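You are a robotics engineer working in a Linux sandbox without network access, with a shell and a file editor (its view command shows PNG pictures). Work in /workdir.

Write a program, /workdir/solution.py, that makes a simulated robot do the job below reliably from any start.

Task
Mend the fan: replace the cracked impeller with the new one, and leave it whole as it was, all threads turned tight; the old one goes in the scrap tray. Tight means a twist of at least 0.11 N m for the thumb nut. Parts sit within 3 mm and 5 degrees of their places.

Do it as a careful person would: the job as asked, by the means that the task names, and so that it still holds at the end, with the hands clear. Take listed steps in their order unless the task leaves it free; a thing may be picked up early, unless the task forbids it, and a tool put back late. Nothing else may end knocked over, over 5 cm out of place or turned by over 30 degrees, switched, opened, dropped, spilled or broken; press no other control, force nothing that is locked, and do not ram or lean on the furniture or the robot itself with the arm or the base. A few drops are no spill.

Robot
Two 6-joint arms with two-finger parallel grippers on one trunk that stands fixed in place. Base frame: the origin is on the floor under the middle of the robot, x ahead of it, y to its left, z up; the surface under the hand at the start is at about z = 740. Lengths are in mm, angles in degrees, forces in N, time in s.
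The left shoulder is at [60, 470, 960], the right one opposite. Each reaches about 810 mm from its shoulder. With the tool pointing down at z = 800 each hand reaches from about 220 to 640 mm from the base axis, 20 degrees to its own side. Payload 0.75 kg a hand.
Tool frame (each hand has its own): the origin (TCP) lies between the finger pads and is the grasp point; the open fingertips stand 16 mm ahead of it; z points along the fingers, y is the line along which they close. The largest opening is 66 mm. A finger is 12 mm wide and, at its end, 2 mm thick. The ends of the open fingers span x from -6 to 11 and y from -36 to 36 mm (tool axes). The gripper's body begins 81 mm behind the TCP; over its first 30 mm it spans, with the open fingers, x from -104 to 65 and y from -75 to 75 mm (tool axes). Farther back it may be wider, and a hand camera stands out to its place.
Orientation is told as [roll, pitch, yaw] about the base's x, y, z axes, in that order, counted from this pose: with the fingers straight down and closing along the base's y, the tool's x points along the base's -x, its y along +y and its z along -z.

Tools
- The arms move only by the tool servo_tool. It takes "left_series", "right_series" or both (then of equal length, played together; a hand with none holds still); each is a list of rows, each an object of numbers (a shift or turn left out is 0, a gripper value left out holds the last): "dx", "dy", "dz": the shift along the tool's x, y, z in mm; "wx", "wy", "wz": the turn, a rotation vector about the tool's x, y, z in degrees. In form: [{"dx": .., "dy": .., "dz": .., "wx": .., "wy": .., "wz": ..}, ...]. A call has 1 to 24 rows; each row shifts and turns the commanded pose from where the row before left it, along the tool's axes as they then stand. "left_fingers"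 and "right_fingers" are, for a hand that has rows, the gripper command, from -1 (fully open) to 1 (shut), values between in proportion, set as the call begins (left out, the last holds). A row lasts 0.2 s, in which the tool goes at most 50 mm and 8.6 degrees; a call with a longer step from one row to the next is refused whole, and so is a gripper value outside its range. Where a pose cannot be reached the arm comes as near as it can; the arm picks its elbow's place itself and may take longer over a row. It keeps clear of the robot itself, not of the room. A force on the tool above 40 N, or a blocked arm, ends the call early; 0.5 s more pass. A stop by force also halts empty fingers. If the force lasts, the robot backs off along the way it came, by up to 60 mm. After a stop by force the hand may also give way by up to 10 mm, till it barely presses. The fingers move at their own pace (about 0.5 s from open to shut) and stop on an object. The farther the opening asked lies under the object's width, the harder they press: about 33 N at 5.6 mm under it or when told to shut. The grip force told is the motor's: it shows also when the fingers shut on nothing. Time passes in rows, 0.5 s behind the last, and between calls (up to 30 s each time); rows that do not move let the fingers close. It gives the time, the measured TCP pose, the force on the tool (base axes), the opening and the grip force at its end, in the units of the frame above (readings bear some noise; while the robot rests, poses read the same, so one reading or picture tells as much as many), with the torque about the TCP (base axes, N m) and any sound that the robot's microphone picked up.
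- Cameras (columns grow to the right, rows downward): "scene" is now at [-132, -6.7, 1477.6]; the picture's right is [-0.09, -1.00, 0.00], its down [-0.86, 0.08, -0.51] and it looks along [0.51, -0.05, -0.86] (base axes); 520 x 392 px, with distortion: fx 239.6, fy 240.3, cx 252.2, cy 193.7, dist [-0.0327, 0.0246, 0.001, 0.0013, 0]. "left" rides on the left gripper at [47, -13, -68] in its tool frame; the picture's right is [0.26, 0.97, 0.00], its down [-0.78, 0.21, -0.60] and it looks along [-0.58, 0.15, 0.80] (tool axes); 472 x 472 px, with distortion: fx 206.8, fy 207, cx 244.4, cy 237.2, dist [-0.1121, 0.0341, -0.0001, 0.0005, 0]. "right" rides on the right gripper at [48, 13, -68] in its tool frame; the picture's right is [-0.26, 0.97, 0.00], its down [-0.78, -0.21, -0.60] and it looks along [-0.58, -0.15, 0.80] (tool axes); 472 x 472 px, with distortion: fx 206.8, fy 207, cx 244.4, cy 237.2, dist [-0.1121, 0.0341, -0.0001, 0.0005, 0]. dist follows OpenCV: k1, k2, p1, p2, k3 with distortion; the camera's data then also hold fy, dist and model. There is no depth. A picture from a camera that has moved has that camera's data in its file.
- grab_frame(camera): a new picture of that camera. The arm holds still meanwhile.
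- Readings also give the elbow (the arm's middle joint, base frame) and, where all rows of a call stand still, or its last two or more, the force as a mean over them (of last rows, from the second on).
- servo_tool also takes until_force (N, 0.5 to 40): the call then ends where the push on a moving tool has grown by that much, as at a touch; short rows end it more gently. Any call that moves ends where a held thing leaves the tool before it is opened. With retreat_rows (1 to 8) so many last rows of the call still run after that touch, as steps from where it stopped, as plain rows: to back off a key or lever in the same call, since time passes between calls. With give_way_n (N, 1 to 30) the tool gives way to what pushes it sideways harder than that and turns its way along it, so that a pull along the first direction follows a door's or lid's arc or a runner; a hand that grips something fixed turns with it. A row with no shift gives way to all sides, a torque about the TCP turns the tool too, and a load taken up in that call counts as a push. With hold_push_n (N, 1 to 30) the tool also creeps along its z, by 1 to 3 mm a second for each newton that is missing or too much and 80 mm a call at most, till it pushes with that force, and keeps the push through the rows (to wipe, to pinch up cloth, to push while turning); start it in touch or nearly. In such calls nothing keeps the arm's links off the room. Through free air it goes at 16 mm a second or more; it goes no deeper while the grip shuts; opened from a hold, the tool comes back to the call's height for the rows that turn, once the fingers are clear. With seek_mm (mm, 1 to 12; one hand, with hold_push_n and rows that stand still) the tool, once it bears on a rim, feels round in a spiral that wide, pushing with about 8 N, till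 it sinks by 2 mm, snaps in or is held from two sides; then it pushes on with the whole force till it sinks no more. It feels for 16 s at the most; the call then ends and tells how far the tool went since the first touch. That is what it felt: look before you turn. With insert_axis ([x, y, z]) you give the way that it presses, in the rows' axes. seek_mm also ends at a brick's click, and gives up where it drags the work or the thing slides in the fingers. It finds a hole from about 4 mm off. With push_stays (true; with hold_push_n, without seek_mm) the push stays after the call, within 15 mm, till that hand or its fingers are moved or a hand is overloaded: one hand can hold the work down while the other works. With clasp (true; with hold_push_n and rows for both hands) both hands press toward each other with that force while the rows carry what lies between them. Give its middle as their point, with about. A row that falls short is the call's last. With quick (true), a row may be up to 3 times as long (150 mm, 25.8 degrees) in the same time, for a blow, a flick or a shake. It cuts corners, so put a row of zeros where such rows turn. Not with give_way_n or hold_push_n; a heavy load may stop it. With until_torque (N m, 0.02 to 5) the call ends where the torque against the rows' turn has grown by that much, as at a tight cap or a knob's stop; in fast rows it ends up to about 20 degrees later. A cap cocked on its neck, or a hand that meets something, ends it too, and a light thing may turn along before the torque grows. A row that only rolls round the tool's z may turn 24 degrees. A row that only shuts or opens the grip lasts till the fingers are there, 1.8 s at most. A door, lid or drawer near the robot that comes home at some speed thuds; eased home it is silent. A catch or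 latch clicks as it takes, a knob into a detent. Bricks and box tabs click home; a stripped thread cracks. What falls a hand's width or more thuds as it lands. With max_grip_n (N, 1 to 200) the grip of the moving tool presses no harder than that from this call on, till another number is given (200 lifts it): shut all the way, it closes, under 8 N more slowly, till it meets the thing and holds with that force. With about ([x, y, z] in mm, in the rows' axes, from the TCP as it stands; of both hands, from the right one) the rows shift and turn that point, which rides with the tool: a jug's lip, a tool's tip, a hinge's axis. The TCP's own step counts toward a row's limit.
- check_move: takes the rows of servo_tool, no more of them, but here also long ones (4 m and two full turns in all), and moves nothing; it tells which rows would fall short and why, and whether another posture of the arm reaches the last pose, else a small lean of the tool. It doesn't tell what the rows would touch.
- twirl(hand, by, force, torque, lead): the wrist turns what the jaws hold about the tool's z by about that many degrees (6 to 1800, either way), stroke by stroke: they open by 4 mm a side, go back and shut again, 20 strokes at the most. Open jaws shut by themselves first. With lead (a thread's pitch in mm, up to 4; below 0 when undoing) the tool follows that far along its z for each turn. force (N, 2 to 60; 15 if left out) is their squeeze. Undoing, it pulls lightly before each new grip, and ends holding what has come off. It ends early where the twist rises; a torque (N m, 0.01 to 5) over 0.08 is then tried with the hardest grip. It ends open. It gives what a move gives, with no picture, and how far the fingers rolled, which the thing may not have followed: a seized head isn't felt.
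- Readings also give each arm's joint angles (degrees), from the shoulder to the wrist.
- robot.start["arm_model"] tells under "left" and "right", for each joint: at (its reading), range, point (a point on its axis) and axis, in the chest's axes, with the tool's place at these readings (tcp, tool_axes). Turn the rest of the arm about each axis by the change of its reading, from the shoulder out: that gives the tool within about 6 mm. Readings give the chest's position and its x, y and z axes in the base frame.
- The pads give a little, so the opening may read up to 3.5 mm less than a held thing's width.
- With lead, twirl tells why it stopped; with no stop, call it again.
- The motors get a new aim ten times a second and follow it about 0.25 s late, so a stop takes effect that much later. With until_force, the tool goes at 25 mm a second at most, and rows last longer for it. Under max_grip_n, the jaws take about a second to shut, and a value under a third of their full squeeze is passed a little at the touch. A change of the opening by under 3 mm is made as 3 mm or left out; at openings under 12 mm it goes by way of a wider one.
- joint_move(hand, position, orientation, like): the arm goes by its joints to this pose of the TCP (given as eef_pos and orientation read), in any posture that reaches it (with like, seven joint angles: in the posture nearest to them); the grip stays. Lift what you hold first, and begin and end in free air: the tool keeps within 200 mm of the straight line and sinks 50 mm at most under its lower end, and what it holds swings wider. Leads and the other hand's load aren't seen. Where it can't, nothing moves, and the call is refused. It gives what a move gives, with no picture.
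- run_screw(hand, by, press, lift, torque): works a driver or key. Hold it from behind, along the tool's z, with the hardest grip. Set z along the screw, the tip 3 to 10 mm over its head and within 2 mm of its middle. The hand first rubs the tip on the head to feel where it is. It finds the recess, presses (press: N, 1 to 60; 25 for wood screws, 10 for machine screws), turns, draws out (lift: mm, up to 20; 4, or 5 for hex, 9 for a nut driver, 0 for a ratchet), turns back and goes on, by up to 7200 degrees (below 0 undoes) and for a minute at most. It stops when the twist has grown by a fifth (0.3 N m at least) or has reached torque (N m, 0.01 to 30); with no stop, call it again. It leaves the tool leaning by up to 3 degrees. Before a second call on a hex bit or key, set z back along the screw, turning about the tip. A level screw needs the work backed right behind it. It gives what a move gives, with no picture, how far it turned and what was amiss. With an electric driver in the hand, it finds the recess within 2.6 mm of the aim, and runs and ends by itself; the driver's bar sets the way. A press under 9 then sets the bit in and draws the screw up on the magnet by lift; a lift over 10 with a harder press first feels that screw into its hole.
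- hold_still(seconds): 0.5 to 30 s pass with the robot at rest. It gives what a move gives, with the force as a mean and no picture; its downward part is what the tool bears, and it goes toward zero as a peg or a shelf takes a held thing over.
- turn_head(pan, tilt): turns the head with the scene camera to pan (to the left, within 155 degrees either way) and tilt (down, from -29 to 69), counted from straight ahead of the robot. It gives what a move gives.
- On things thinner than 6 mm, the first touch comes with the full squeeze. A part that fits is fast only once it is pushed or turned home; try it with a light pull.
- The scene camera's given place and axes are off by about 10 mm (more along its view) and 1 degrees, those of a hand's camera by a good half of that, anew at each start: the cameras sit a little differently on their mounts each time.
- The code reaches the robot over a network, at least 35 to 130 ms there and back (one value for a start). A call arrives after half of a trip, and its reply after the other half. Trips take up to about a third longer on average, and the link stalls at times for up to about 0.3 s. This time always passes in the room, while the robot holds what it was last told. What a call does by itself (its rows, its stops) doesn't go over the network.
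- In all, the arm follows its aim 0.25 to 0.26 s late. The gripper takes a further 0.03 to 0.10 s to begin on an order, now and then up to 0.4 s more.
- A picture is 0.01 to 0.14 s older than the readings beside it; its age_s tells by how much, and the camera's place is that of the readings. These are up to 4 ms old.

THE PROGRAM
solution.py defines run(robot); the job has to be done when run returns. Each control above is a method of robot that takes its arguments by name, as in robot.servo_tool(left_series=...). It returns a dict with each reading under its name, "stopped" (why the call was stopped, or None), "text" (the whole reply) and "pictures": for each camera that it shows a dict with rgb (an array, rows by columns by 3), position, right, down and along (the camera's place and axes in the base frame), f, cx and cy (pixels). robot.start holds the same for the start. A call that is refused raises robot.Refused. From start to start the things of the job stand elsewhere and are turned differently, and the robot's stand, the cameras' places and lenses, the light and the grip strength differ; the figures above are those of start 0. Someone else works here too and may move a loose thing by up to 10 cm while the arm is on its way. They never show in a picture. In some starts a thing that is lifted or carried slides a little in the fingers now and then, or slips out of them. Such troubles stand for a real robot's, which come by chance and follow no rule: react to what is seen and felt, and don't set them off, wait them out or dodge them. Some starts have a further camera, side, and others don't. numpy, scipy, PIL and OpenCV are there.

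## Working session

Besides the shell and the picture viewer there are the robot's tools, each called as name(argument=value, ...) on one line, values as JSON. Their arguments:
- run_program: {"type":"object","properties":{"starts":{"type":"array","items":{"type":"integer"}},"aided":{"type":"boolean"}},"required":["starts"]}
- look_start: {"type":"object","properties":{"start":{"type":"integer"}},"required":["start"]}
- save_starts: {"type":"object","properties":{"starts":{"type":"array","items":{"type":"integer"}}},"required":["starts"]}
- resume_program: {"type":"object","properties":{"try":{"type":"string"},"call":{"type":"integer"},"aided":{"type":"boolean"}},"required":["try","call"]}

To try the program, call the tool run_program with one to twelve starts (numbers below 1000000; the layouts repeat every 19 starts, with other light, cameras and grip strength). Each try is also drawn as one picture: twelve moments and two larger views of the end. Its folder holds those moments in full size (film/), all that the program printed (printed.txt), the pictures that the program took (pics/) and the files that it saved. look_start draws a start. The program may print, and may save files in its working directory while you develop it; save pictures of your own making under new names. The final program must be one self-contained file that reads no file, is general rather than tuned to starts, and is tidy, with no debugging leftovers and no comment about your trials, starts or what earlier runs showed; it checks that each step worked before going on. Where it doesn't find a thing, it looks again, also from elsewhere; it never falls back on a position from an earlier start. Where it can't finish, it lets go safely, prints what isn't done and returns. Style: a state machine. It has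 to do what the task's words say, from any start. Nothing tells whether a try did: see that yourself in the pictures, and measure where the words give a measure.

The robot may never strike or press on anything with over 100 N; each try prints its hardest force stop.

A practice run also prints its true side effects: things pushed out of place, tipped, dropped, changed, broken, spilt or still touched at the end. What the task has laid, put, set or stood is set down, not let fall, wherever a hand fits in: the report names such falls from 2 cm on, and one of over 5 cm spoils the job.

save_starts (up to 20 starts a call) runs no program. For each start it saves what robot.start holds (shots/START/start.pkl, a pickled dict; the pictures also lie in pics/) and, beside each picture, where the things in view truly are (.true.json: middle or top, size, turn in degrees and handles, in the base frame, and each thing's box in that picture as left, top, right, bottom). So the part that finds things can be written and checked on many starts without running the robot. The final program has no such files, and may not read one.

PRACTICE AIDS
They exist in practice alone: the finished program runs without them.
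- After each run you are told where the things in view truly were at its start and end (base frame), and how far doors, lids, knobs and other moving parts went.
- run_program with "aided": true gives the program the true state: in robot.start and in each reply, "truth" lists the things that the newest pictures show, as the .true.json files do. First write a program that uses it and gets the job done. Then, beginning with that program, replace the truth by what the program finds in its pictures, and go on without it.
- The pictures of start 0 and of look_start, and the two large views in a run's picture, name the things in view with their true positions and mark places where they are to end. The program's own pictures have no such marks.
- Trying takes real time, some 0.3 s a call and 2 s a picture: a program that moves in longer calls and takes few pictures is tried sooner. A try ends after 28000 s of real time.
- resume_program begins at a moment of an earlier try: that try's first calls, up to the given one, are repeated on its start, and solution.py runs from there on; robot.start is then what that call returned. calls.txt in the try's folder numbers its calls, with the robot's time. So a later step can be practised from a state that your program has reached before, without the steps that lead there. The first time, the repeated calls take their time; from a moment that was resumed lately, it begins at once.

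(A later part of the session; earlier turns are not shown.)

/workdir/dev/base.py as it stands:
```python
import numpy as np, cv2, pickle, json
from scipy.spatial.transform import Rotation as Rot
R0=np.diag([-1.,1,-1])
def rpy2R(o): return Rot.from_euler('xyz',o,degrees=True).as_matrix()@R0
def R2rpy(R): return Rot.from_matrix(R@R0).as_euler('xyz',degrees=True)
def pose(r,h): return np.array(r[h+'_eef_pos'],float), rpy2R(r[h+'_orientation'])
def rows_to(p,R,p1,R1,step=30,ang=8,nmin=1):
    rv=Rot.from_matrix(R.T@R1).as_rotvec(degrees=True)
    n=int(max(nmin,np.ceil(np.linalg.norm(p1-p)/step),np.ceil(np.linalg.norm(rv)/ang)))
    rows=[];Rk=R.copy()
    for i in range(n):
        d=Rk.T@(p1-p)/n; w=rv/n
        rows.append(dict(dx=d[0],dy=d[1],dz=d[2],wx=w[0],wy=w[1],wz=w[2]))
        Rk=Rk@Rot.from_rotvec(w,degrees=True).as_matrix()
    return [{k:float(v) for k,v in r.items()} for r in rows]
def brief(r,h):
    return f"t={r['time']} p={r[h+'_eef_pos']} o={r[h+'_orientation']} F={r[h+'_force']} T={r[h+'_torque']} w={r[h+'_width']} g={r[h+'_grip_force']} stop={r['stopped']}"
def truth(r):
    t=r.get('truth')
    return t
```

View /tmp/a.png

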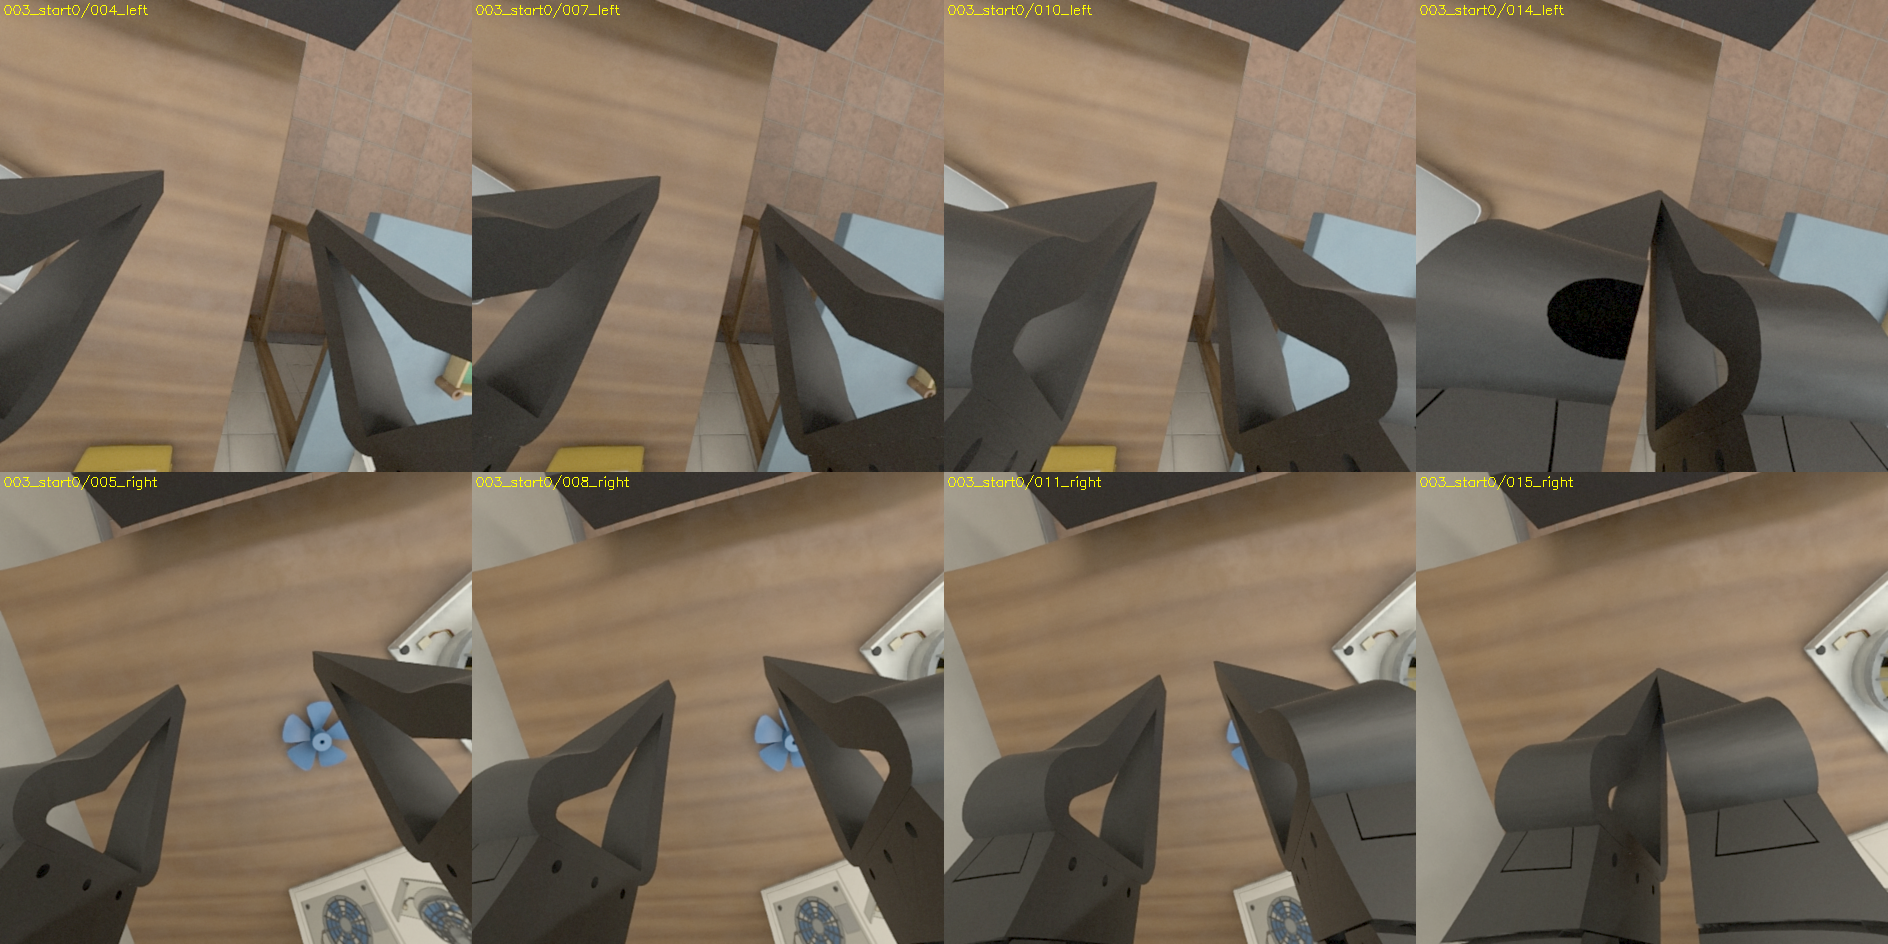

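```bash
cd /workdir; python3 dev/mont.py $(for s in 0 1 2 3 4 5; do ls runs/003_start$s/pics/*_right.png | sed -n 2p; done) -c 2 -s 3 --crop 110 140 400 280 -g 0.6 -o /tmp/a.png
```

```text
(no output)
```

View /tmp/a.png

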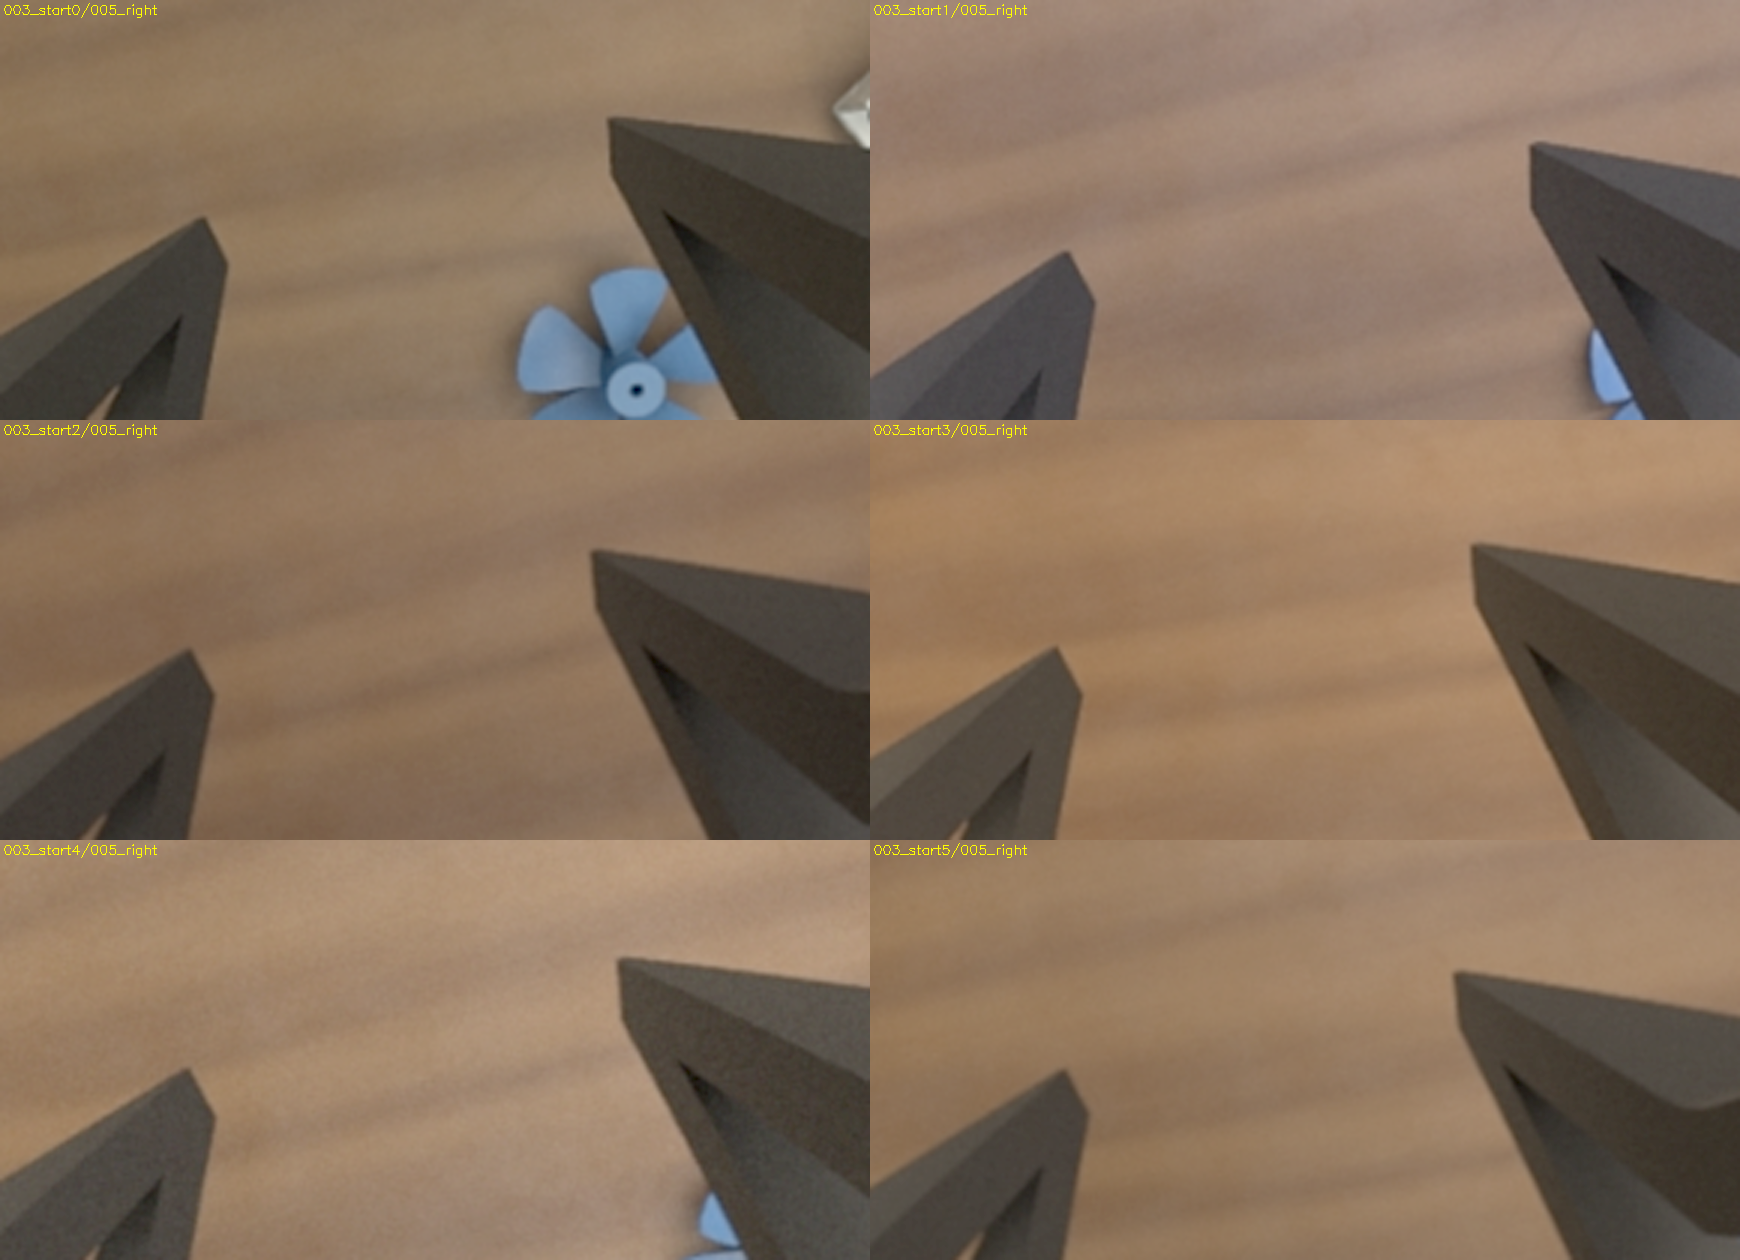

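```bash
cd /workdir; cat > dev/vis0.py <<'EOF'
import numpy as np, cv2, pickle, json, glob
from scipy.spatial.transform import Rotation as Rot
from scipy.optimize import least_squares
from scipy.ndimage import map_coordinates, gaussian_filter, gaussian_filter1d
from base import *
def proj(pic,X):
    X=np.asarray(X,float); z=np.maximum(X[...,2],1e-3); x=X[...,0]/z; y=X[...,1]/z
    k1,k2,p1,p2,k3=pic['dist']; r2=x*x+y*y; g=1+r2*(k1+r2*(k2+r2*k3))
    return np.stack([pic['f']*(x*g+2*p1*x*y+p2*(r2+2*x*x))+pic['cx'], pic['fy']*(y*g+p1*(r2+2*y*y)+2*p2*x*y)+pic['cy']],-1)
def rays(pic,uv):
    uv=np.asarray(uv,float); xd=(uv[...,0]-pic['cx'])/pic['f']; yd=(uv[...,1]-pic['cy'])/pic['fy']
    k1,k2,p1,p2,k3=pic['dist']; x,y=xd.copy(),yd.copy()
    for _ in range(25):
        r2=x*x+y*y; g=1+r2*(k1+r2*(k2+r2*k3))
        x,y=(xd-2*p1*x*y-p2*(r2+2*x*x))/g,(yd-p1*(r2+2*y*y)-2*p2*x*y)/g
    return np.stack([x,y,np.ones_like(x)],-1)
def camR(pic):
    R=np.array([pic['right'],pic['down'],pic['along']],float).T
    u,_,vt=np.linalg.svd(R); return u@vt
def rv(v): return Rot.from_rotvec(v,degrees=True).as_matrix()
def sample(img,uv):
    return map_coordinates(img,[uv[...,1],uv[...,0]],order=1,mode='nearest')
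EOF
cat > dev/fing1.py <<'EOF'
from vis0 import *
logs=[pickle.load(open(f'../runs/003_start{s}/log.pkl','rb')) for s in range(12)]
M={}
for h in ('left','right'):
    ps=[];Rs=[]
    for L in logs:
        for d in L:
            if d.get('cam')==h:
                p,R=pose(d,h); ps.append(R.T@(d['pic']['position']-p)); Rs.append(R.T@camR(d['pic']))
    print(h,np.mean(ps,0),np.std(ps,0)); m=Rot.from_matrix(Rs).mean(); print(m.as_matrix().T.round(5), m.as_rotvec(degrees=True), (Rot.from_matrix(Rs)*m.inv()).as_rotvec(degrees=True).std(0))
    M[h]=(np.mean(ps,0),m.as_matrix())
pickle.dump(M,open('mount.pkl','wb'))
pic=[d for d in logs[0] if d.get('cam')=='right'][0]['pic']
p,R=M['right']
def tri(a,b):
    f=lambda q: np.r_[proj(pic,(np.array([q[0],q[1],q[2]])-p)@R)-a,proj(pic,(np.array([q[0],-q[1],q[2]])-p)@R)-b]
    s=least_squares(f,[0,33,0]); print(s.x,s.fun)
tri([313,179.3],[178.3,212.3]); tri([314,199],[186,228.3])
EOF
cd dev; python3 fing1.py
```

```text
Traceback (most recent call last):
  File "/workdir/dev/fing1.py", line 9, in <module>
    p,R=pose(d,h); ps.append(R.T@(d['pic']['position']-p)); Rs.append(R.T@camR(d['pic']))
        ~~~~^^^^^
  File "/workdir/dev/base.py", line 6, in pose
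    def pose(r,h): return np.array(r[h+'_eef_pos'],float), rpy2R(r[h+'_orientation'])
                                   ~^^^^^^^^^^^^^^
KeyError: 'left_eef_pos'
```

```bash
cd /workdir/dev; python3 -c "
import pickle
L=pickle.load(open('../runs/003_start0/log.pkl','rb'))
for d in L[:5]: print(d['tag'],list(d.keys()))
print({k:v for k,v in L[3]['pic'].items() if k!='rgb'})"
sed -i 's/p,R=pose(d,h); ps/p,R=pose(L[0],h); d={"pic":pickle.load(open(f"..\/shots\/{logs.index(L) if False else [id(x) for x in logs].index(id(L))}\/start.pkl","rb"))["pictures"][h]}; ps/' fing1.py; python3 fing1.py
```

```text
start ['stopped', 'time', 'left_eef_pos', 'left_orientation', 'left_force', 'left_torque', 'left_width', 'left_grip_force', 'left_joint angles', 'left_elbow', 'right_eef_pos', 'right_orientation', 'right_force', 'right_torque', 'right_width', 'right_grip_force', 'right_joint angles', 'right_elbow', 'chest position', 'chest axes', 'head pan, tilt', 'truth', 'arm_model', 'tag', 'cmd']
move ['stopped', 'time', 'left_eef_pos', 'left_orientation', 'left_force', 'left_torque', 'left_width', 'left_grip_force', 'left_joint angles', 'left_elbow', 'right_eef_pos', 'right_orientation', 'right_force', 'right_torque', 'right_width', 'right_grip_force', 'right_joint angles', 'right_elbow', "left joints allow a turn about the tool's z of", "right joints allow a turn about the tool's z of", 'chest position', 'chest axes', 'head pan, tilt', 'truth', 'tag', 'cmd']
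scene ['stopped', 'taken', 'truth', 'tag', 'cmd', 'pic', 'cam']
fing ['stopped', 'taken', 'truth', 'tag', 'cmd', 'pic', 'cam']
fing ['stopped', 'taken', 'truth', 'tag', 'cmd', 'pic', 'cam']
{'position': array([ 383.5,  465.8, 1028.4]), 'right': array([-0.2359,  0.9675,  0.0911]), 'down': array([0.9552, 0.2137, 0.2046]), 'along': array([ 0.1785,  0.1352, -0.9746]), 'f': 206.8, 'cx': 244.4, 'cy': 237.2, 'fy': 207.0, 'dist': array([-1.121e-01,  3.410e-02, -1.000e-04,  5.000e-04,  0.000e+00]), 'model': 'radial', 'age_s': 0.096}
left [ 47.41834224 -12.57027147 -67.14736864] [0.31802654 0.29191435 0.21669764]
[[ 2.5633e-01  9.6659e-01 -4.2000e-04]
 [-7.7583e-01  2.0548e-01 -5.9655e-01]
 [-5.7653e-01  1.5323e-01  8.0258e-01]] [-31.16587512 -23.94700169  72.42651486] [0.05978178 0.0645837  0.04211367]
right [ 47.5629948   12.74039031 -68.63603907] [0.45883082 0.57869249 0.17619357]
[[-2.5575e-01  9.6674e-01 -1.9000e-04]
 [-7.7593e-01 -2.0539e-01 -5.9644e-01]
 [-5.7664e-01 -1.5239e-01  8.0266e-01]] [-25.68204368 -33.33959312 100.78933191] [0.03235179 0.04554902 0.0424884 ]
[ 3.47418225 36.00996338 28.27957295] [ 0.03627994  0.1593802  -0.04494728 -0.17451918]
[-6.19757682 35.1984968  26.14575656] [ 0.00266487  0.01205604 -0.00311576 -0.01317261]
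```

```bash
cd /workdir/dev; cat > fing2.py <<'EOF'
from vis0 import *
logs=[pickle.load(open(f'../runs/003_start{s}/log.pkl','rb')) for s in range(12)]
M=pickle.load(open('mount.pkl','rb'))
for h in M:
    ps=[]
    for L in logs:
        p,R=pose(L[1],h); d=[d for d in L if d.get('cam')==h][0]
        ps.append(R.T@(d['pic']['position']-p))
    print(h,np.mean(ps,0),np.std(ps,0))
pic=[d for d in logs[0] if d.get('cam')=='right'][0]['pic']
p,R=M['right']
def P(q,c): return proj(pic,(np.array(q)-c)@R)
s=least_squares(lambda c:np.r_[P([5,33,16],c)-[313,179.3],P([5,-33,16],c)-[178.3,212.3]],p); c=s.x; print('cam',c,s.fun)
s=least_squares(lambda q:np.r_[P(q,c)-[314,199],P(q*[1,-1,1],c)-[186,228.3]],[0,33,16]); print(s.x,s.fun)
def plane(a,b,sg):
    n=R@np.cross(rays(pic,a),rays(pic,b)); n/=np.linalg.norm(n); d=n@c
    return n*[1,sg,1],d
for nm,a,b in (('A',([313,179.3],[388.3,188.3]),([178.3,212.3],[110,251.7])),('C',([314,199],[410,380]),([186,228.3],[158,400]))):
    n1,d1=plane(*a,1); n2,d2=plane(*b,-1)
    for z in (16,0,-20,-40):
        print(nm,z,np.linalg.solve([n1,n2,[0,0,1]],[d1,d2,z]))
EOF
python3 fing2.py
```

```text
left [ 46.82640564 -12.43676434 -67.466212  ] [0.38272862 0.32362312 0.46849362]
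right [ 47.59109949  12.55611501 -68.8052317 ] [0.61794455 0.61874494 0.30813761]
cam [ 45.4035627   11.67545981 -72.81473056] [ 0.03627996  0.1593802  -0.04494732 -0.17451917]
[-3.86332614 32.25636144 14.04454287] [ 0.00266488  0.01205605 -0.00311576 -0.01317261]
A 16 [ 4.51494122 34.54165795 16.        ]
A 0 [ 8.299822   40.25845823  0.        ]
A -20 [ 13.03092297  47.40445859 -20.        ]
A -40 [ 17.76202395  54.55045895 -40.        ]
C 16 [-2.97327006 31.95254038 16.        ]
C 0 [-10.41382933  34.51345606   0.        ]
C -20 [-19.71452842  37.71460065 -20.        ]
C -40 [-29.01522751  40.91574525 -40.        ]
```

```bash
cd /workdir/dev; cat > fing3.py <<'EOF'
from vis0 import *
logs=[pickle.load(open(f'../runs/003_start{s}/log.pkl','rb')) for s in range(12)]
M=pickle.load(open('mount.pkl','rb'))
model=np.array([[[5,2.3,14],[10.7,10.8,-10]],[[4,0,15.8],[-3,-.7,14.3]],[[-5,-.4,12],[-24,6.3,-30]]],float)
NS=[14,6,18]
def pts(model,w):
    out=[];tan=[];sg=[];idx=[]
    for s in (1,-1):
        for k,(a,b) in enumerate(model):
            t=np.linspace(0,1,NS[k])[:,None]
            X=(a+(b-a)*t+[0,w/2,0])*[1,s,1]; out.append(X); tan.append(np.tile((b-a)*[1,s,1]/np.linalg.norm(b-a),(NS[k],1)))
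            sg+= [s*(1 if k==0 else -1)]*NS[k]
    return np.vstack(out),np.vstack(tan),np.array(sg)
def view(pic,h,c,X,T,sg):
    p,R=M[h]; R=R@rv(c[3:]); p=p+c[:3]
    u=proj(pic,(X-p)@R); t=proj(pic,(X+0.1*T-p)@R)-u; t/=np.linalg.norm(t,axis=1)[:,None]
    n=np.stack([t[:,1],-t[:,0]],1)*sg[:,None]
    return u,n
def lum(pic): return np.log(gaussian_filter(pic['rgb'].astype(float).max(2),0.7)+8)
def find(img,u,n,rng):
    s=np.arange(-rng,rng+.01,0.25); prof=sample(img,u[:,None]+n[:,None]*s[None,:,None])
    g=gaussian_filter1d(prof,2,axis=1,order=1)*4
    k=np.clip(g.argmax(1),1,len(s)-2); i=np.arange(len(u)); a,b,c=g[i,k-1],g[i,k],g[i,k+1]
    off=s[k]+0.25*np.clip(0.5*(a-c)/(a-2*b+c-1e-9),-1,1)
    return u+n*off[:,None],b
sets=[]
for si,L in enumerate(logs):
    for h in M:
        ds=[d for d in L if d.get('cam')==h][:3]
        S=dict(s=si,h=h,pics=[d['pic'] for d in ds],w=[66,46,26]); S['img']=[lum(p) for p in S['pics']]
        S['lin']=[gaussian_filter(p['rgb'].astype(float).max(2),0.7)**2.2 for p in S['pics']]
        S['lin']=[gaussian_filter(p['rgb'].astype(float).max(2),0.7)/100 for p in S['pics']]
        best=(-9,)
        X,T,sg=pts(model,66)
        R=M[h][1]
        for a in np.arange(-12,12.1,1):
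          for b in np.arange(-12,12.1,1):
            for d in np.arange(-20,20.1,4):
                c=np.r_[R@[a,b,d],0,0,0]; u,n=view(S['pics'][0],h,c,X,T,sg)
                sc=np.minimum(sample(S['img'][0],u+n*3)-sample(S['img'][0],u-n*3),0.6).mean()
                if sc>best[0]: best=(sc,c)
        S['c']=best[1]; print(si,h,round(best[0],2),best[1][:3].round(1)); sets.append(S)
for it,rng in enumerate((7,4,2.5,2)):
    for S in sets:
        S['obs']=[]
        for pic,img,w in zip(S['pics'],S['lin'],S['w']):
            u,n=view(pic,S['h'],S['c'],*pts(model,w)); q,g=find(img,u,n,rng); S['obs'].append((q,(g>0.04)&(q.min(1)>2)&(q.max(1)<469)))
    def mk(x):
        m=model.copy(); m[0,:,:2]=x[:4].reshape(2,2); m[1,:,1:]=x[4:8].reshape(2,2); m[2,:,:2]=x[8:12].reshape(2,2); return m
    def res(x):
        m=mk(x); o=[]; P=[pts(m,w) for w in (66,46,26)]
        for i,S in enumerate(sets):
            c=x[12+6*i:18+6*i]
            for pic,pp,(q,ok) in zip(S['pics'],P,S['obs']):
                u,n=view(pic,S['h'],c,*pp); o.append(((q-u)*n).sum(1)*ok/0.3)
            o.append(c/[4,4,4,.4,.4,.4])
        return np.concatenate(o)
    x0=np.r_[model[0,:,:2].ravel(),model[1,:,1:].ravel(),model[2,:,:2].ravel(),np.concatenate([S['c'] for S in sets])]
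    nr=3*2*sum(NS)+6
    sp=np.zeros((nr*len(sets),len(x0)),bool); sp[:,:12]=1
    for i in range(len(sets)): sp[i*nr:(i+1)*nr,12+6*i:18+6*i]=1
    from scipy.optimize._numdiff import approx_derivative, group_columns
    x=x0.copy(); gr=group_columns(sp)
    for _ in range(8):
        r=res(x); J=approx_derivative(res,x,sparsity=(sp,gr),method='2-point').toarray()
        wgt=1/(1+(r/2)**2); wgt.reshape(len(sets),nr)[:,-6:]=1
        x=x-np.linalg.solve(J.T@(J*wgt[:,None]),J.T@(r*wgt))
    model=mk(x); r=res(x)
    for i,S in enumerate(sets): S['c']=x[12+6*i:18+6*i]
    print(it,np.median(abs(r))*0.3,model.round(2).tolist())
C=np.array([S['c'] for S in sets]); print(C.round(1)); print(C.mean(0),C.std(0))
pickle.dump(dict(model=model,cams={(S['s'],S['h']):S['c'] for S in sets}),open('fing.pkl','wb'))
EOF
time python3 fing3.py | tail -32
```

```text
11 left 0.48 [-10.5  -5.5   3.4]
11 right 0.59 [-7.2 -7.1  3.4]
0 0.07027158109538516 [[[9.03, 2.77, 14.0], [13.94, 13.0, -10.0]], [[4.0, -0.01, 15.6], [-3.0, -0.11, 15.35]], [[-2.23, 0.31, 12.0], [-17.72, 4.61, -30.0]]]
1 0.07826542675146157 [[[8.89, 2.72, 14.0], [13.79, 12.96, -10.0]], [[4.0, -0.07, 15.73], [-3.0, 0.1, 14.32]], [[-2.31, 0.3, 12.0], [-17.77, 4.59, -30.0]]]
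2 0.07900354679503375 [[[8.9, 2.73, 14.0], [13.81, 12.95, -10.0]], [[4.0, -0.07, 15.73], [-3.0, 0.12, 14.11]], [[-2.28, 0.3, 12.0], [-17.77, 4.6, -30.0]]]
3 0.0779263589214278 [[[8.9, 2.73, 14.0], [13.81, 12.96, -10.0]], [[4.0, -0.07, 15.8], [-3.0, 0.13, 13.88]], [[-2.29, 0.3, 12.0], [-17.77, 4.6, -30.0]]]
[[ -4.3   3.8   2.3  -0.2   0.   -0.4]
 [  1.7  -1.5  -5.6   0.1   0.4   0.1]
 [  5.6  -6.3 -12.5   0.2  -0.1  -0.6]
 [  1.3  -4.2   8.3  -0.3   0.2  -0.1]
 [ -5.4  -0.2   2.9  -0.1   0.5  -1. ]
 [  2.8   1.9  -4.5   0.    0.2   0.1]
 [  3.1  -2.1  -0.5   0.2   1.   -0.3]
 [  1.8   1.5  -1.3  -0.6  -0.1   0.2]
 [ -1.   -3.4  -4.1  -0.4  -0.1  -0. ]
 [ -0.2   0.2   1.2  -0.3  -0.5   0.6]
 [  5.4  -0.5   1.   -0.1  -0.1   0.1]
 [  4.3   2.6  -6.9  -0.1   0.1   0.3]
 [ -0.    1.    0.6   0.3   0.3  -0.3]
 [ -9.    4.5   7.1   0.1  -0.8   0.4]
 [  6.1  -3.8  -3.4   0.3  -0.1   0.2]
 [ -0.9   1.2  -3.8  -0.    0.3  -0.1]
 [  0.3  -2.5   1.   -0.1   0.4  -0.2]
 [ -3.2  -5.3   3.8   0.1  -0.3  -0.1]
 [ -0.1  -7.2  -1.7   0.2   0.4  -0. ]
 [ -3.3  -1.8   5.   -0.3  -0.1   0.2]
 [  1.6  -2.8   5.1   0.5   0.3   0.5]
 [  3.7   2.4  -0.9  -0.1  -0.2   0.1]
 [ -6.9  -6.2   2.1   0.5   0.5  -0.6]
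 [ -3.4  -6.    4.6  -0.2  -0.3   0. ]]
[-1.16645109e-03 -1.44584661e+00 -1.88787166e-03 -7.78697082e-03
  7.51875315e-02 -4.29824063e-02] [3.92911805 3.34369155 4.7020492  0.26968052 0.37438515 0.36328944]
real	0m23.074s
user	0m26.282s
sys	0m0.287s
```

```bash
cd /workdir/dev; cat >> vis0.py <<'EOF'
def load(path):
    j=json.load(open(path[:-4]+'.json')); j={k:(np.array(v) if isinstance(v,list) else v) for k,v in j.items()}
    j['rgb']=cv2.imread(path)[...,::-1].copy(); return j
def blobs(pic):
    g=gaussian_filter(pic['rgb'].astype(float).min(2),0.6).astype(np.float32)
    bg=cv2.morphologyEx(g,cv2.MORPH_CLOSE,cv2.getStructuringElement(cv2.MORPH_ELLIPSE,(31,31)))
    m=((g<0.55*bg)&(bg>80)).astype(np.uint8); out=[]
    for c in cv2.findContours(m,cv2.RETR_LIST,cv2.CHAIN_APPROX_NONE)[0]:
        if len(c)<12 or len(c)>110: continue
        (x,y),(a,b),t=cv2.fitEllipse(c); A=cv2.contourArea(c)
        if A>0.9*np.pi*a*b/4 and a>0.45*b: out.append((x,y,a,b))
    return np.array(out)
EOF
cat > h1.py <<'EOF'
from vis0 import *
for n in ('009','011','013','016','018','020','022','026'):
    pic=load(f'../runs/002_start0/pics/{n}_right.png'); B=blobs(pic)
    if not len(B): continue
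    d=rays(pic,B[:,:2])@camR(pic).T; X=pic['position']+d*((746-pic['position'][2])/d[:,2])[:,None]
    H=(X-[441,-162,740])@rv([0,0,-146])
    print(n,[(b[:2].round(1).tolist(),x[:2].round().tolist()) for b,x in zip(B,H) if np.hypot(*x[:2])>75])
EOF
python3 h1.py; cd ..; P=runs/002_start0/pics; python3 dev/mont.py $P/022_right.png $P/026_right.png $P/028_right.png $P/031_right.png $P/033_right.png  -c 3 -s 1.3 -g 0.7 -o /tmp/b.png
```

```text
009 [([410.8, 446.0], [-2593.0, 883.0]), ([382.3, 442.9], [-2368.0, 1009.0]), ([383.0, 443.2], [-2383.0, 1011.0]), ([166.5, 437.4], [-1051.0, 2244.0]), ([186.2, 398.7], [-569.0, 1102.0]), ([339.7, 356.4], [-678.0, 348.0]), ([288.9, 320.1], [-396.0, 317.0]), ([237.5, 307.3], [-268.0, 362.0]), ([309.3, 281.5], [-320.0, 195.0]), ([316.8, 275.9], [-318.0, 175.0]), ([310.5, 279.5], [-317.0, 190.0]), ([280.8, 156.0], [-95.0, 66.0]), ([357.2, 84.5], [-100.0, -52.0]), ([168.1, 35.6], [88.0, 56.0])]
011 [([176.5, 450.4], [-1251.0, 2390.0]), ([272.2, 378.8], [-511.0, 444.0]), ([224.1, 360.9], [-312.0, 430.0]), ([293.1, 339.7], [-361.0, 235.0]), ([260.7, 230.5], [-93.0, 66.0]), ([336.6, 166.7], [-97.0, -54.0]), ([137.3, 127.5], [91.0, 55.0]), ([211.1, 10.8], [84.0, -62.0])]
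013 [([178.7, 466.2], [-2799.0, 5245.0]), ([277.8, 393.3], [-605.0, 519.0]), ([230.0, 367.2], [-317.0, 417.0]), ([226.5, 374.0], [-341.0, 463.0]), ([298.8, 352.4], [-390.0, 252.0]), ([263.7, 240.7], [-93.0, 64.0]), ([347.4, 171.1], [-97.0, -55.0]), ([122.3, 131.8], [90.0, 55.0])]
016 [([280.4, 412.4], [-678.0, 583.0]), ([227.4, 389.0], [-360.0, 489.0]), ([296.0, 364.5], [-371.0, 255.0]), ([313.2, 362.3], [-393.0, 224.0]), ([303.2, 369.6], [-408.0, 264.0]), ([201.5, 223.6], [-9.0, 80.0]), ([122.8, 140.5], [91.0, 55.0])]
018 [([280.4, 338.2], [-87.0, 66.0]), ([244.9, 146.8], [91.0, -60.0])]
020 [([287.8, 453.0], [-1148.0, 978.0]), ([175.5, 431.1], [-391.0, 910.0]), ([181.0, 422.2], [-323.0, 745.0]), ([238.7, 425.4], [-484.0, 624.0]), ([180.9, 423.3], [-331.0, 761.0]), ([308.7, 413.0], [-524.0, 352.0]), ([312.5, 291.3], [-76.0, 4.0]), ([241.5, 145.5], [90.0, -62.0])]
022 [([202.4, 451.7], [487.0, -660.0]), ([213.3, 429.4], [699.0, -930.0]), ([287.6, 390.0], [16702.0, -13481.0]), ([197.1, 371.2], [-469.0, 942.0]), ([246.8, 372.3], [-839.0, 979.0]), ([196.6, 362.5], [-297.0, 653.0]), ([305.1, 362.9], [-917.0, 599.0]), ([251.3, 172.5], [88.0, -65.0])]
026 [([442.0, 442.7], [-1053.0, -1191.0]), ([215.1, 331.3], [-98.0, 67.0]), ([245.1, 216.8], [89.0, 60.0])]
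```

View /tmp/b.png

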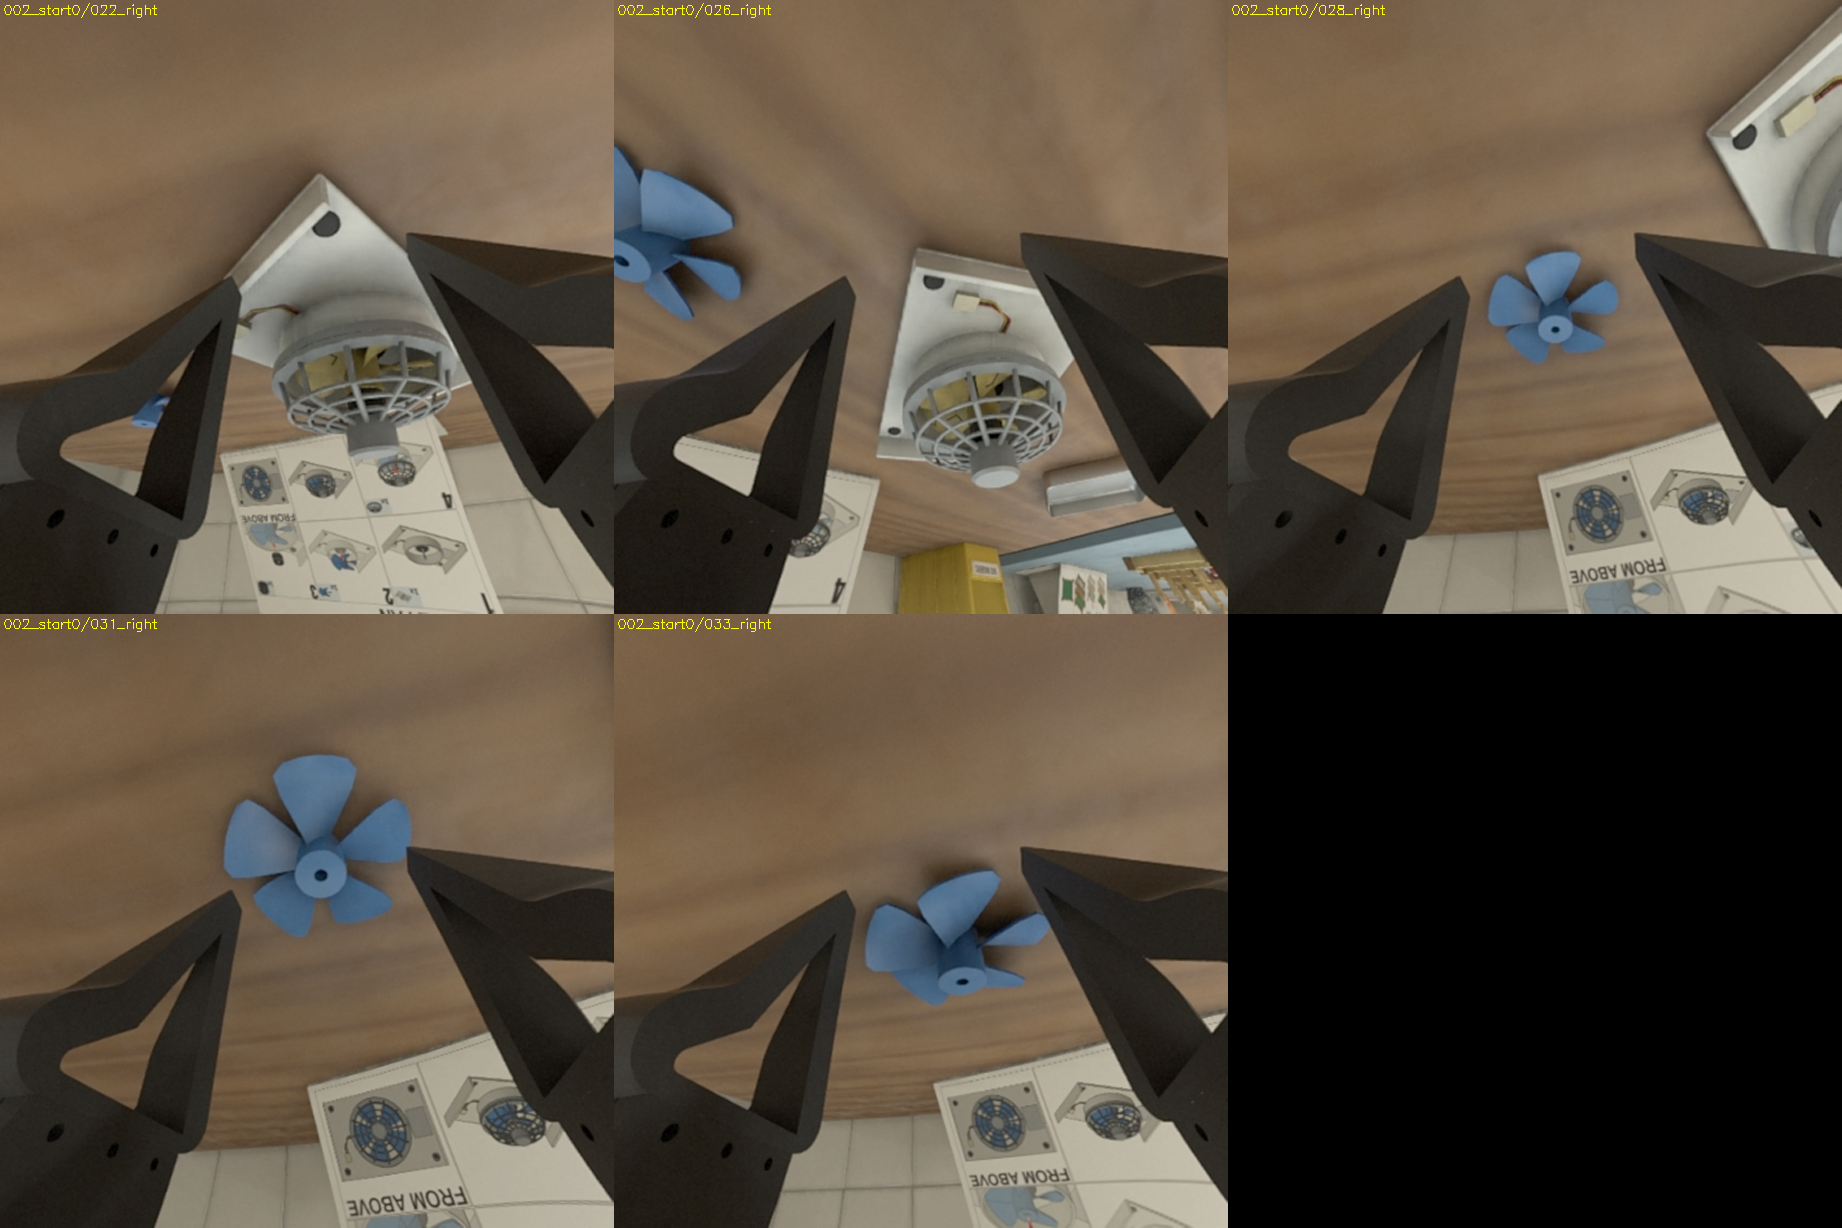

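```bash
cd /workdir/dev; cat >> vis0.py <<'EOF'
def seg(a,b,n):
    a=np.array(a,float);b=np.array(b,float);t=np.linspace(0,1,n)[:,None]
    return a+(b-a)*t,np.tile((b-a)/np.linalg.norm(b-a),(n,1))
def circ(r,z,n,c=(0,0)):
    a=np.arange(n)*2*np.pi/n
    return np.stack([c[0]+r*np.cos(a),c[1]+r*np.sin(a),np.full(n,z,dtype=float)],1),np.stack([-np.sin(a),np.cos(a),0*a],1)
def viewX(pic,p,R,X,T):
    u=proj(pic,(X-p)@R); t=proj(pic,(X+0.1*T-p)@R)-u; t/=np.linalg.norm(t,axis=1)[:,None]+1e-12
    return u,np.stack([-t[:,1],t[:,0]],1)
def find(img,u,n,rng,pol):
    s=np.arange(-rng,rng+.01,0.25); prof=sample(img,u[:,None]+n[:,None]*s[None,:,None])
    g=gaussian_filter1d(prof,2,axis=1,order=1)*4
    g=np.where(pol[:,None]==0,abs(g),g*pol[:,None])
    k0=g.argmax(1);k=np.clip(k0,1,len(s)-2); i=np.arange(len(u)); a,b,c=g[i,k-1],g[i,k],g[i,k+1]
    off=s[k]+0.25*np.clip(0.5*(a-c)/(a-2*b+c-1e-9),-1,1)
    return u+n*off[:,None],b*(k==k0)
def draw(pic,us,out,s=3,crop=None,cols=((0,0,255),(0,255,0),(255,0,0),(0,255,255))):
    im=cv2.resize((255*(pic['rgb'][...,::-1]/255.)**0.7).astype(np.uint8),None,fx=s,fy=s,interpolation=cv2.INTER_CUBIC)
    for u,c in zip(us,cols):
        for q in u:
            if np.all(abs(q)<2000): cv2.circle(im,(int(round((q[0]+.5)*s-.5)),int(round((q[1]+.5)*s-.5))),1,c,-1)
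    if crop: im=im[crop[1]*s:crop[3]*s,crop[0]*s:crop[2]*s]
    if out: cv2.imwrite(out,im)
    return im
def hidden(p,X,r,z0,z1):
    z=np.linspace(z0,z1,6)[None]; t=(z-X[:,2:])/(p[2]-X[:,2:])
    Q=X[:,None,:2]+t[...,None]*(p[:2]-X[:,None,:2])
    return ((np.linalg.norm(Q,axis=2)<r)&(t>0)).any(1)
EOF
cat > h2.py <<'EOF'
from vis0 import *
import sys
F=pickle.load(open('fing.pkl','rb')); M=pickle.load(open('mount.pkl','rb'))
par=dict(dx=92,dy=59.5,rd=6,zd=5,zp=4,zf=20,tf=3,rk=16,zk=89,rr=63.5,zr=41)
names=list(par)
def model(q,p):
    L=[]
    for sx in (1,-1):
        for sy in (1,-1): L.append((*circ(q['rd'],q['zd'],16,(sx*q['dx'],sy*q['dy'])),1))
    for s in (1,-1):
        z=0 if s*p[1]>75 else q['zp']
        L.append((*seg([s*100,s*75,z],[-s*100,s*75,z],30),-1))
        L.append((*seg([s*110,-s*72,q['zf']],[s*110,s*72,q['zf']],20),-1))
        L.append((*seg([s*(110-q['tf']),-s*72,q['zf']],[s*(110-q['tf']),s*72,q['zf']],20),1))
    L.append((*circ(q['rk'],q['zk'],40),-1))
    L.append((*circ(q['rr'],q['zr'],60),0))
    return np.vstack([l[0] for l in L]),np.vstack([l[1] for l in L]),np.concatenate([np.full(len(l[0]),l[2]) for l in L])
H=rv([0,0,-146]); V=[]
dots={'009':[((280.8,156.0),(-1,1)),((357.2,84.5),(-1,-1)),((168.1,35.6),(1,1))],
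'011':[((260.7,230.5),(-1,1)),((336.6,166.7),(-1,-1)),((137.3,127.5),(1,1)),((211.1,10.8),(1,-1))],
'013':[((263.7,240.7),(-1,1)),((347.4,171.1),(-1,-1)),((122.3,131.8),(1,1))],
'016':[((122.8,140.5),(1,1)),((269,254.5),(-1,1))],'018':[((280.4,338.2),(-1,1)),((244.9,146.8),(1,-1))],'026':[((215.1,331.3),(-1,1)),((245.1,216.8),(1,1))]}
for n,D in dots.items():
    pic=load(f'../runs/002_start0/pics/{n}_right.png')
    p=H.T@(pic['position']-[441,-162,740]); R=H.T@camR(pic)
    X=np.array([[92*d[1][0],59.5*d[1][1],5] for d in D]); U=np.array([d[0] for d in D])
    x0=V[0]['d'] if V else np.zeros(6)
    s=least_squares(lambda x:np.r_[(proj(pic,(X-p-x[:3])@rv(x[3:])@R)-U).ravel(),(x-x0)/[6,6,6,1.5,1.5,1.5]*0.7],x0)
    print(n,s.x.round(1))
    V.append(dict(pic=pic,p=p+s.x[:3],R=rv(s.x[3:])@R,d=s.x,p0=p,R0=R,img=gaussian_filter(pic['rgb'][...,2].astype(float),0.7)))
for rng in (7,5,3,2,2):
    for v in V:
        X,T,pol=model(par,v['p']); u,n=viewX(v['pic'],v['p'],v['R'],X,T); q,g=find(v['img'],u,n,rng,pol)
        dark=cv2.dilate((cv2.morphologyEx((v['pic']['rgb'].max(2)<48).astype(np.uint8),cv2.MORPH_OPEN,np.ones((19,19),np.uint8))),np.ones((13,13),np.uint8))
        v['q']=q; v['ok']=(g>3)&(u.min(1)>3)&(u.max(1)<468)&~(hidden(v['p'],X,64,20,45)&(X[:,2]<30))&(sample(dark,u)<.5)
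    def res(x):
        q=dict(zip(names,x)); o=[]
        for i,v in enumerate(V):
            c=x[len(names)+6*i:][:6]; X,T,pol=model(q,v['p']); u,n=viewX(v['pic'],v['p']+c[:3],rv(c[3:])@v['R'],X,T)
            o.append(((v['q']-u)*n).sum(1)*v['ok'])
        o.append((x[:len(names)]-[par[k] for k in names])*0.02)
        return np.concatenate(o)
    s=least_squares(res,np.r_[[par[k] for k in names],np.zeros(6*len(V))],loss='cauchy',f_scale=0.2*rng)
    par=dict(zip(names,s.x))
    for i,v in enumerate(V):
        c=s.x[len(names)+6*i:][:6]; v['p']=v['p']+c[:3]; v['R']=rv(c[3:])@v['R']
    print({k:round(float(x),2) for k,x in par.items()},np.median(abs(s.fun[s.fun!=0])))
ims=[]
for v in V:
    X,T,pol=model(par,v['p']); u,n=viewX(v['pic'],v['p'],v['R'],X,T)
    print((H@(v['p']-v['p0'])).round(1),(H@Rot.from_matrix(v['R']@v['R0'].T).as_rotvec(degrees=True)).round(1))
    ims.append(draw(v['pic'],[u[~v['ok']],u[v['ok']]],None,s=2,crop=(70,0,400,380)))
cv2.imwrite('/tmp/a.png',np.hstack([ims[2],ims[4],ims[5]]))
EOF
python3 h2.py
```

```text
009 [ 1.8  0.   1.1 -0.5 -0.5  2.9]
011 [ 2.7  4.8  2.7 -1.1 -0.7  2.8]
013 [ 1.1  3.4  2.1 -0.7 -1.1  2.4]
016 [ 2.5  2.2 -0.2 -0.2 -0.8  2.7]
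018 [ 0.1  0.2  1.1 -0.4 -0.   2.5]
026 [ 0.4  2.8  0.6 -0.  -0.7  2.2]
{'dx': 91.82, 'dy': 59.89, 'rd': 6.89, 'zd': -3.17, 'zp': -5.86, 'zf': 16.91, 'tf': 3.84, 'rk': 15.5, 'zk': 78.03, 'rr': 62.85, 'zr': 34.14} 0.1976857892748386
{'dx': 91.97, 'dy': 60.01, 'rd': 6.93, 'zd': 2.86, 'zp': 0.62, 'zf': 23.44, 'tf': 3.84, 'rk': 15.82, 'zk': 81.95, 'rr': 63.36, 'zr': 38.49} 0.14650714798534473
{'dx': 92.06, 'dy': 60.08, 'rd': 6.95, 'zd': 3.4, 'zp': 1.41, 'zf': 24.29, 'tf': 3.84, 'rk': 15.92, 'zk': 82.05, 'rr': 63.5, 'zr': 38.75} 0.1261390531171998
{'dx': 92.08, 'dy': 60.09, 'rd': 6.96, 'zd': 3.0, 'zp': 1.02, 'zf': 23.92, 'tf': 3.83, 'rk': 15.95, 'zk': 81.5, 'rr': 63.52, 'zr': 38.26} 0.12016787230342053
{'dx': 92.08, 'dy': 60.09, 'rd': 6.96, 'zd': 2.89, 'zp': 0.92, 'zf': 23.81, 'tf': 3.83, 'rk': 15.94, 'zk': 81.38, 'rr': 63.52, 'zr': 38.14} 0.11935059747865379
[ 0.7 -5.8  0.7] [1.  1.1 3. ]
[ 1.3 -6.2  2.1] [0.8 1.4 2.8]
[ 1.  -6.5  1.5] [0.7 1.4 2.7]
[ 1.2 -6.2  1.4] [0.8 1.4 2.6]
[ 4.6 -6.8  3.1] [2.1 1.3 2.5]
[ 5.3 -4.6  1.2] [0.2 1.8 2.3]
```

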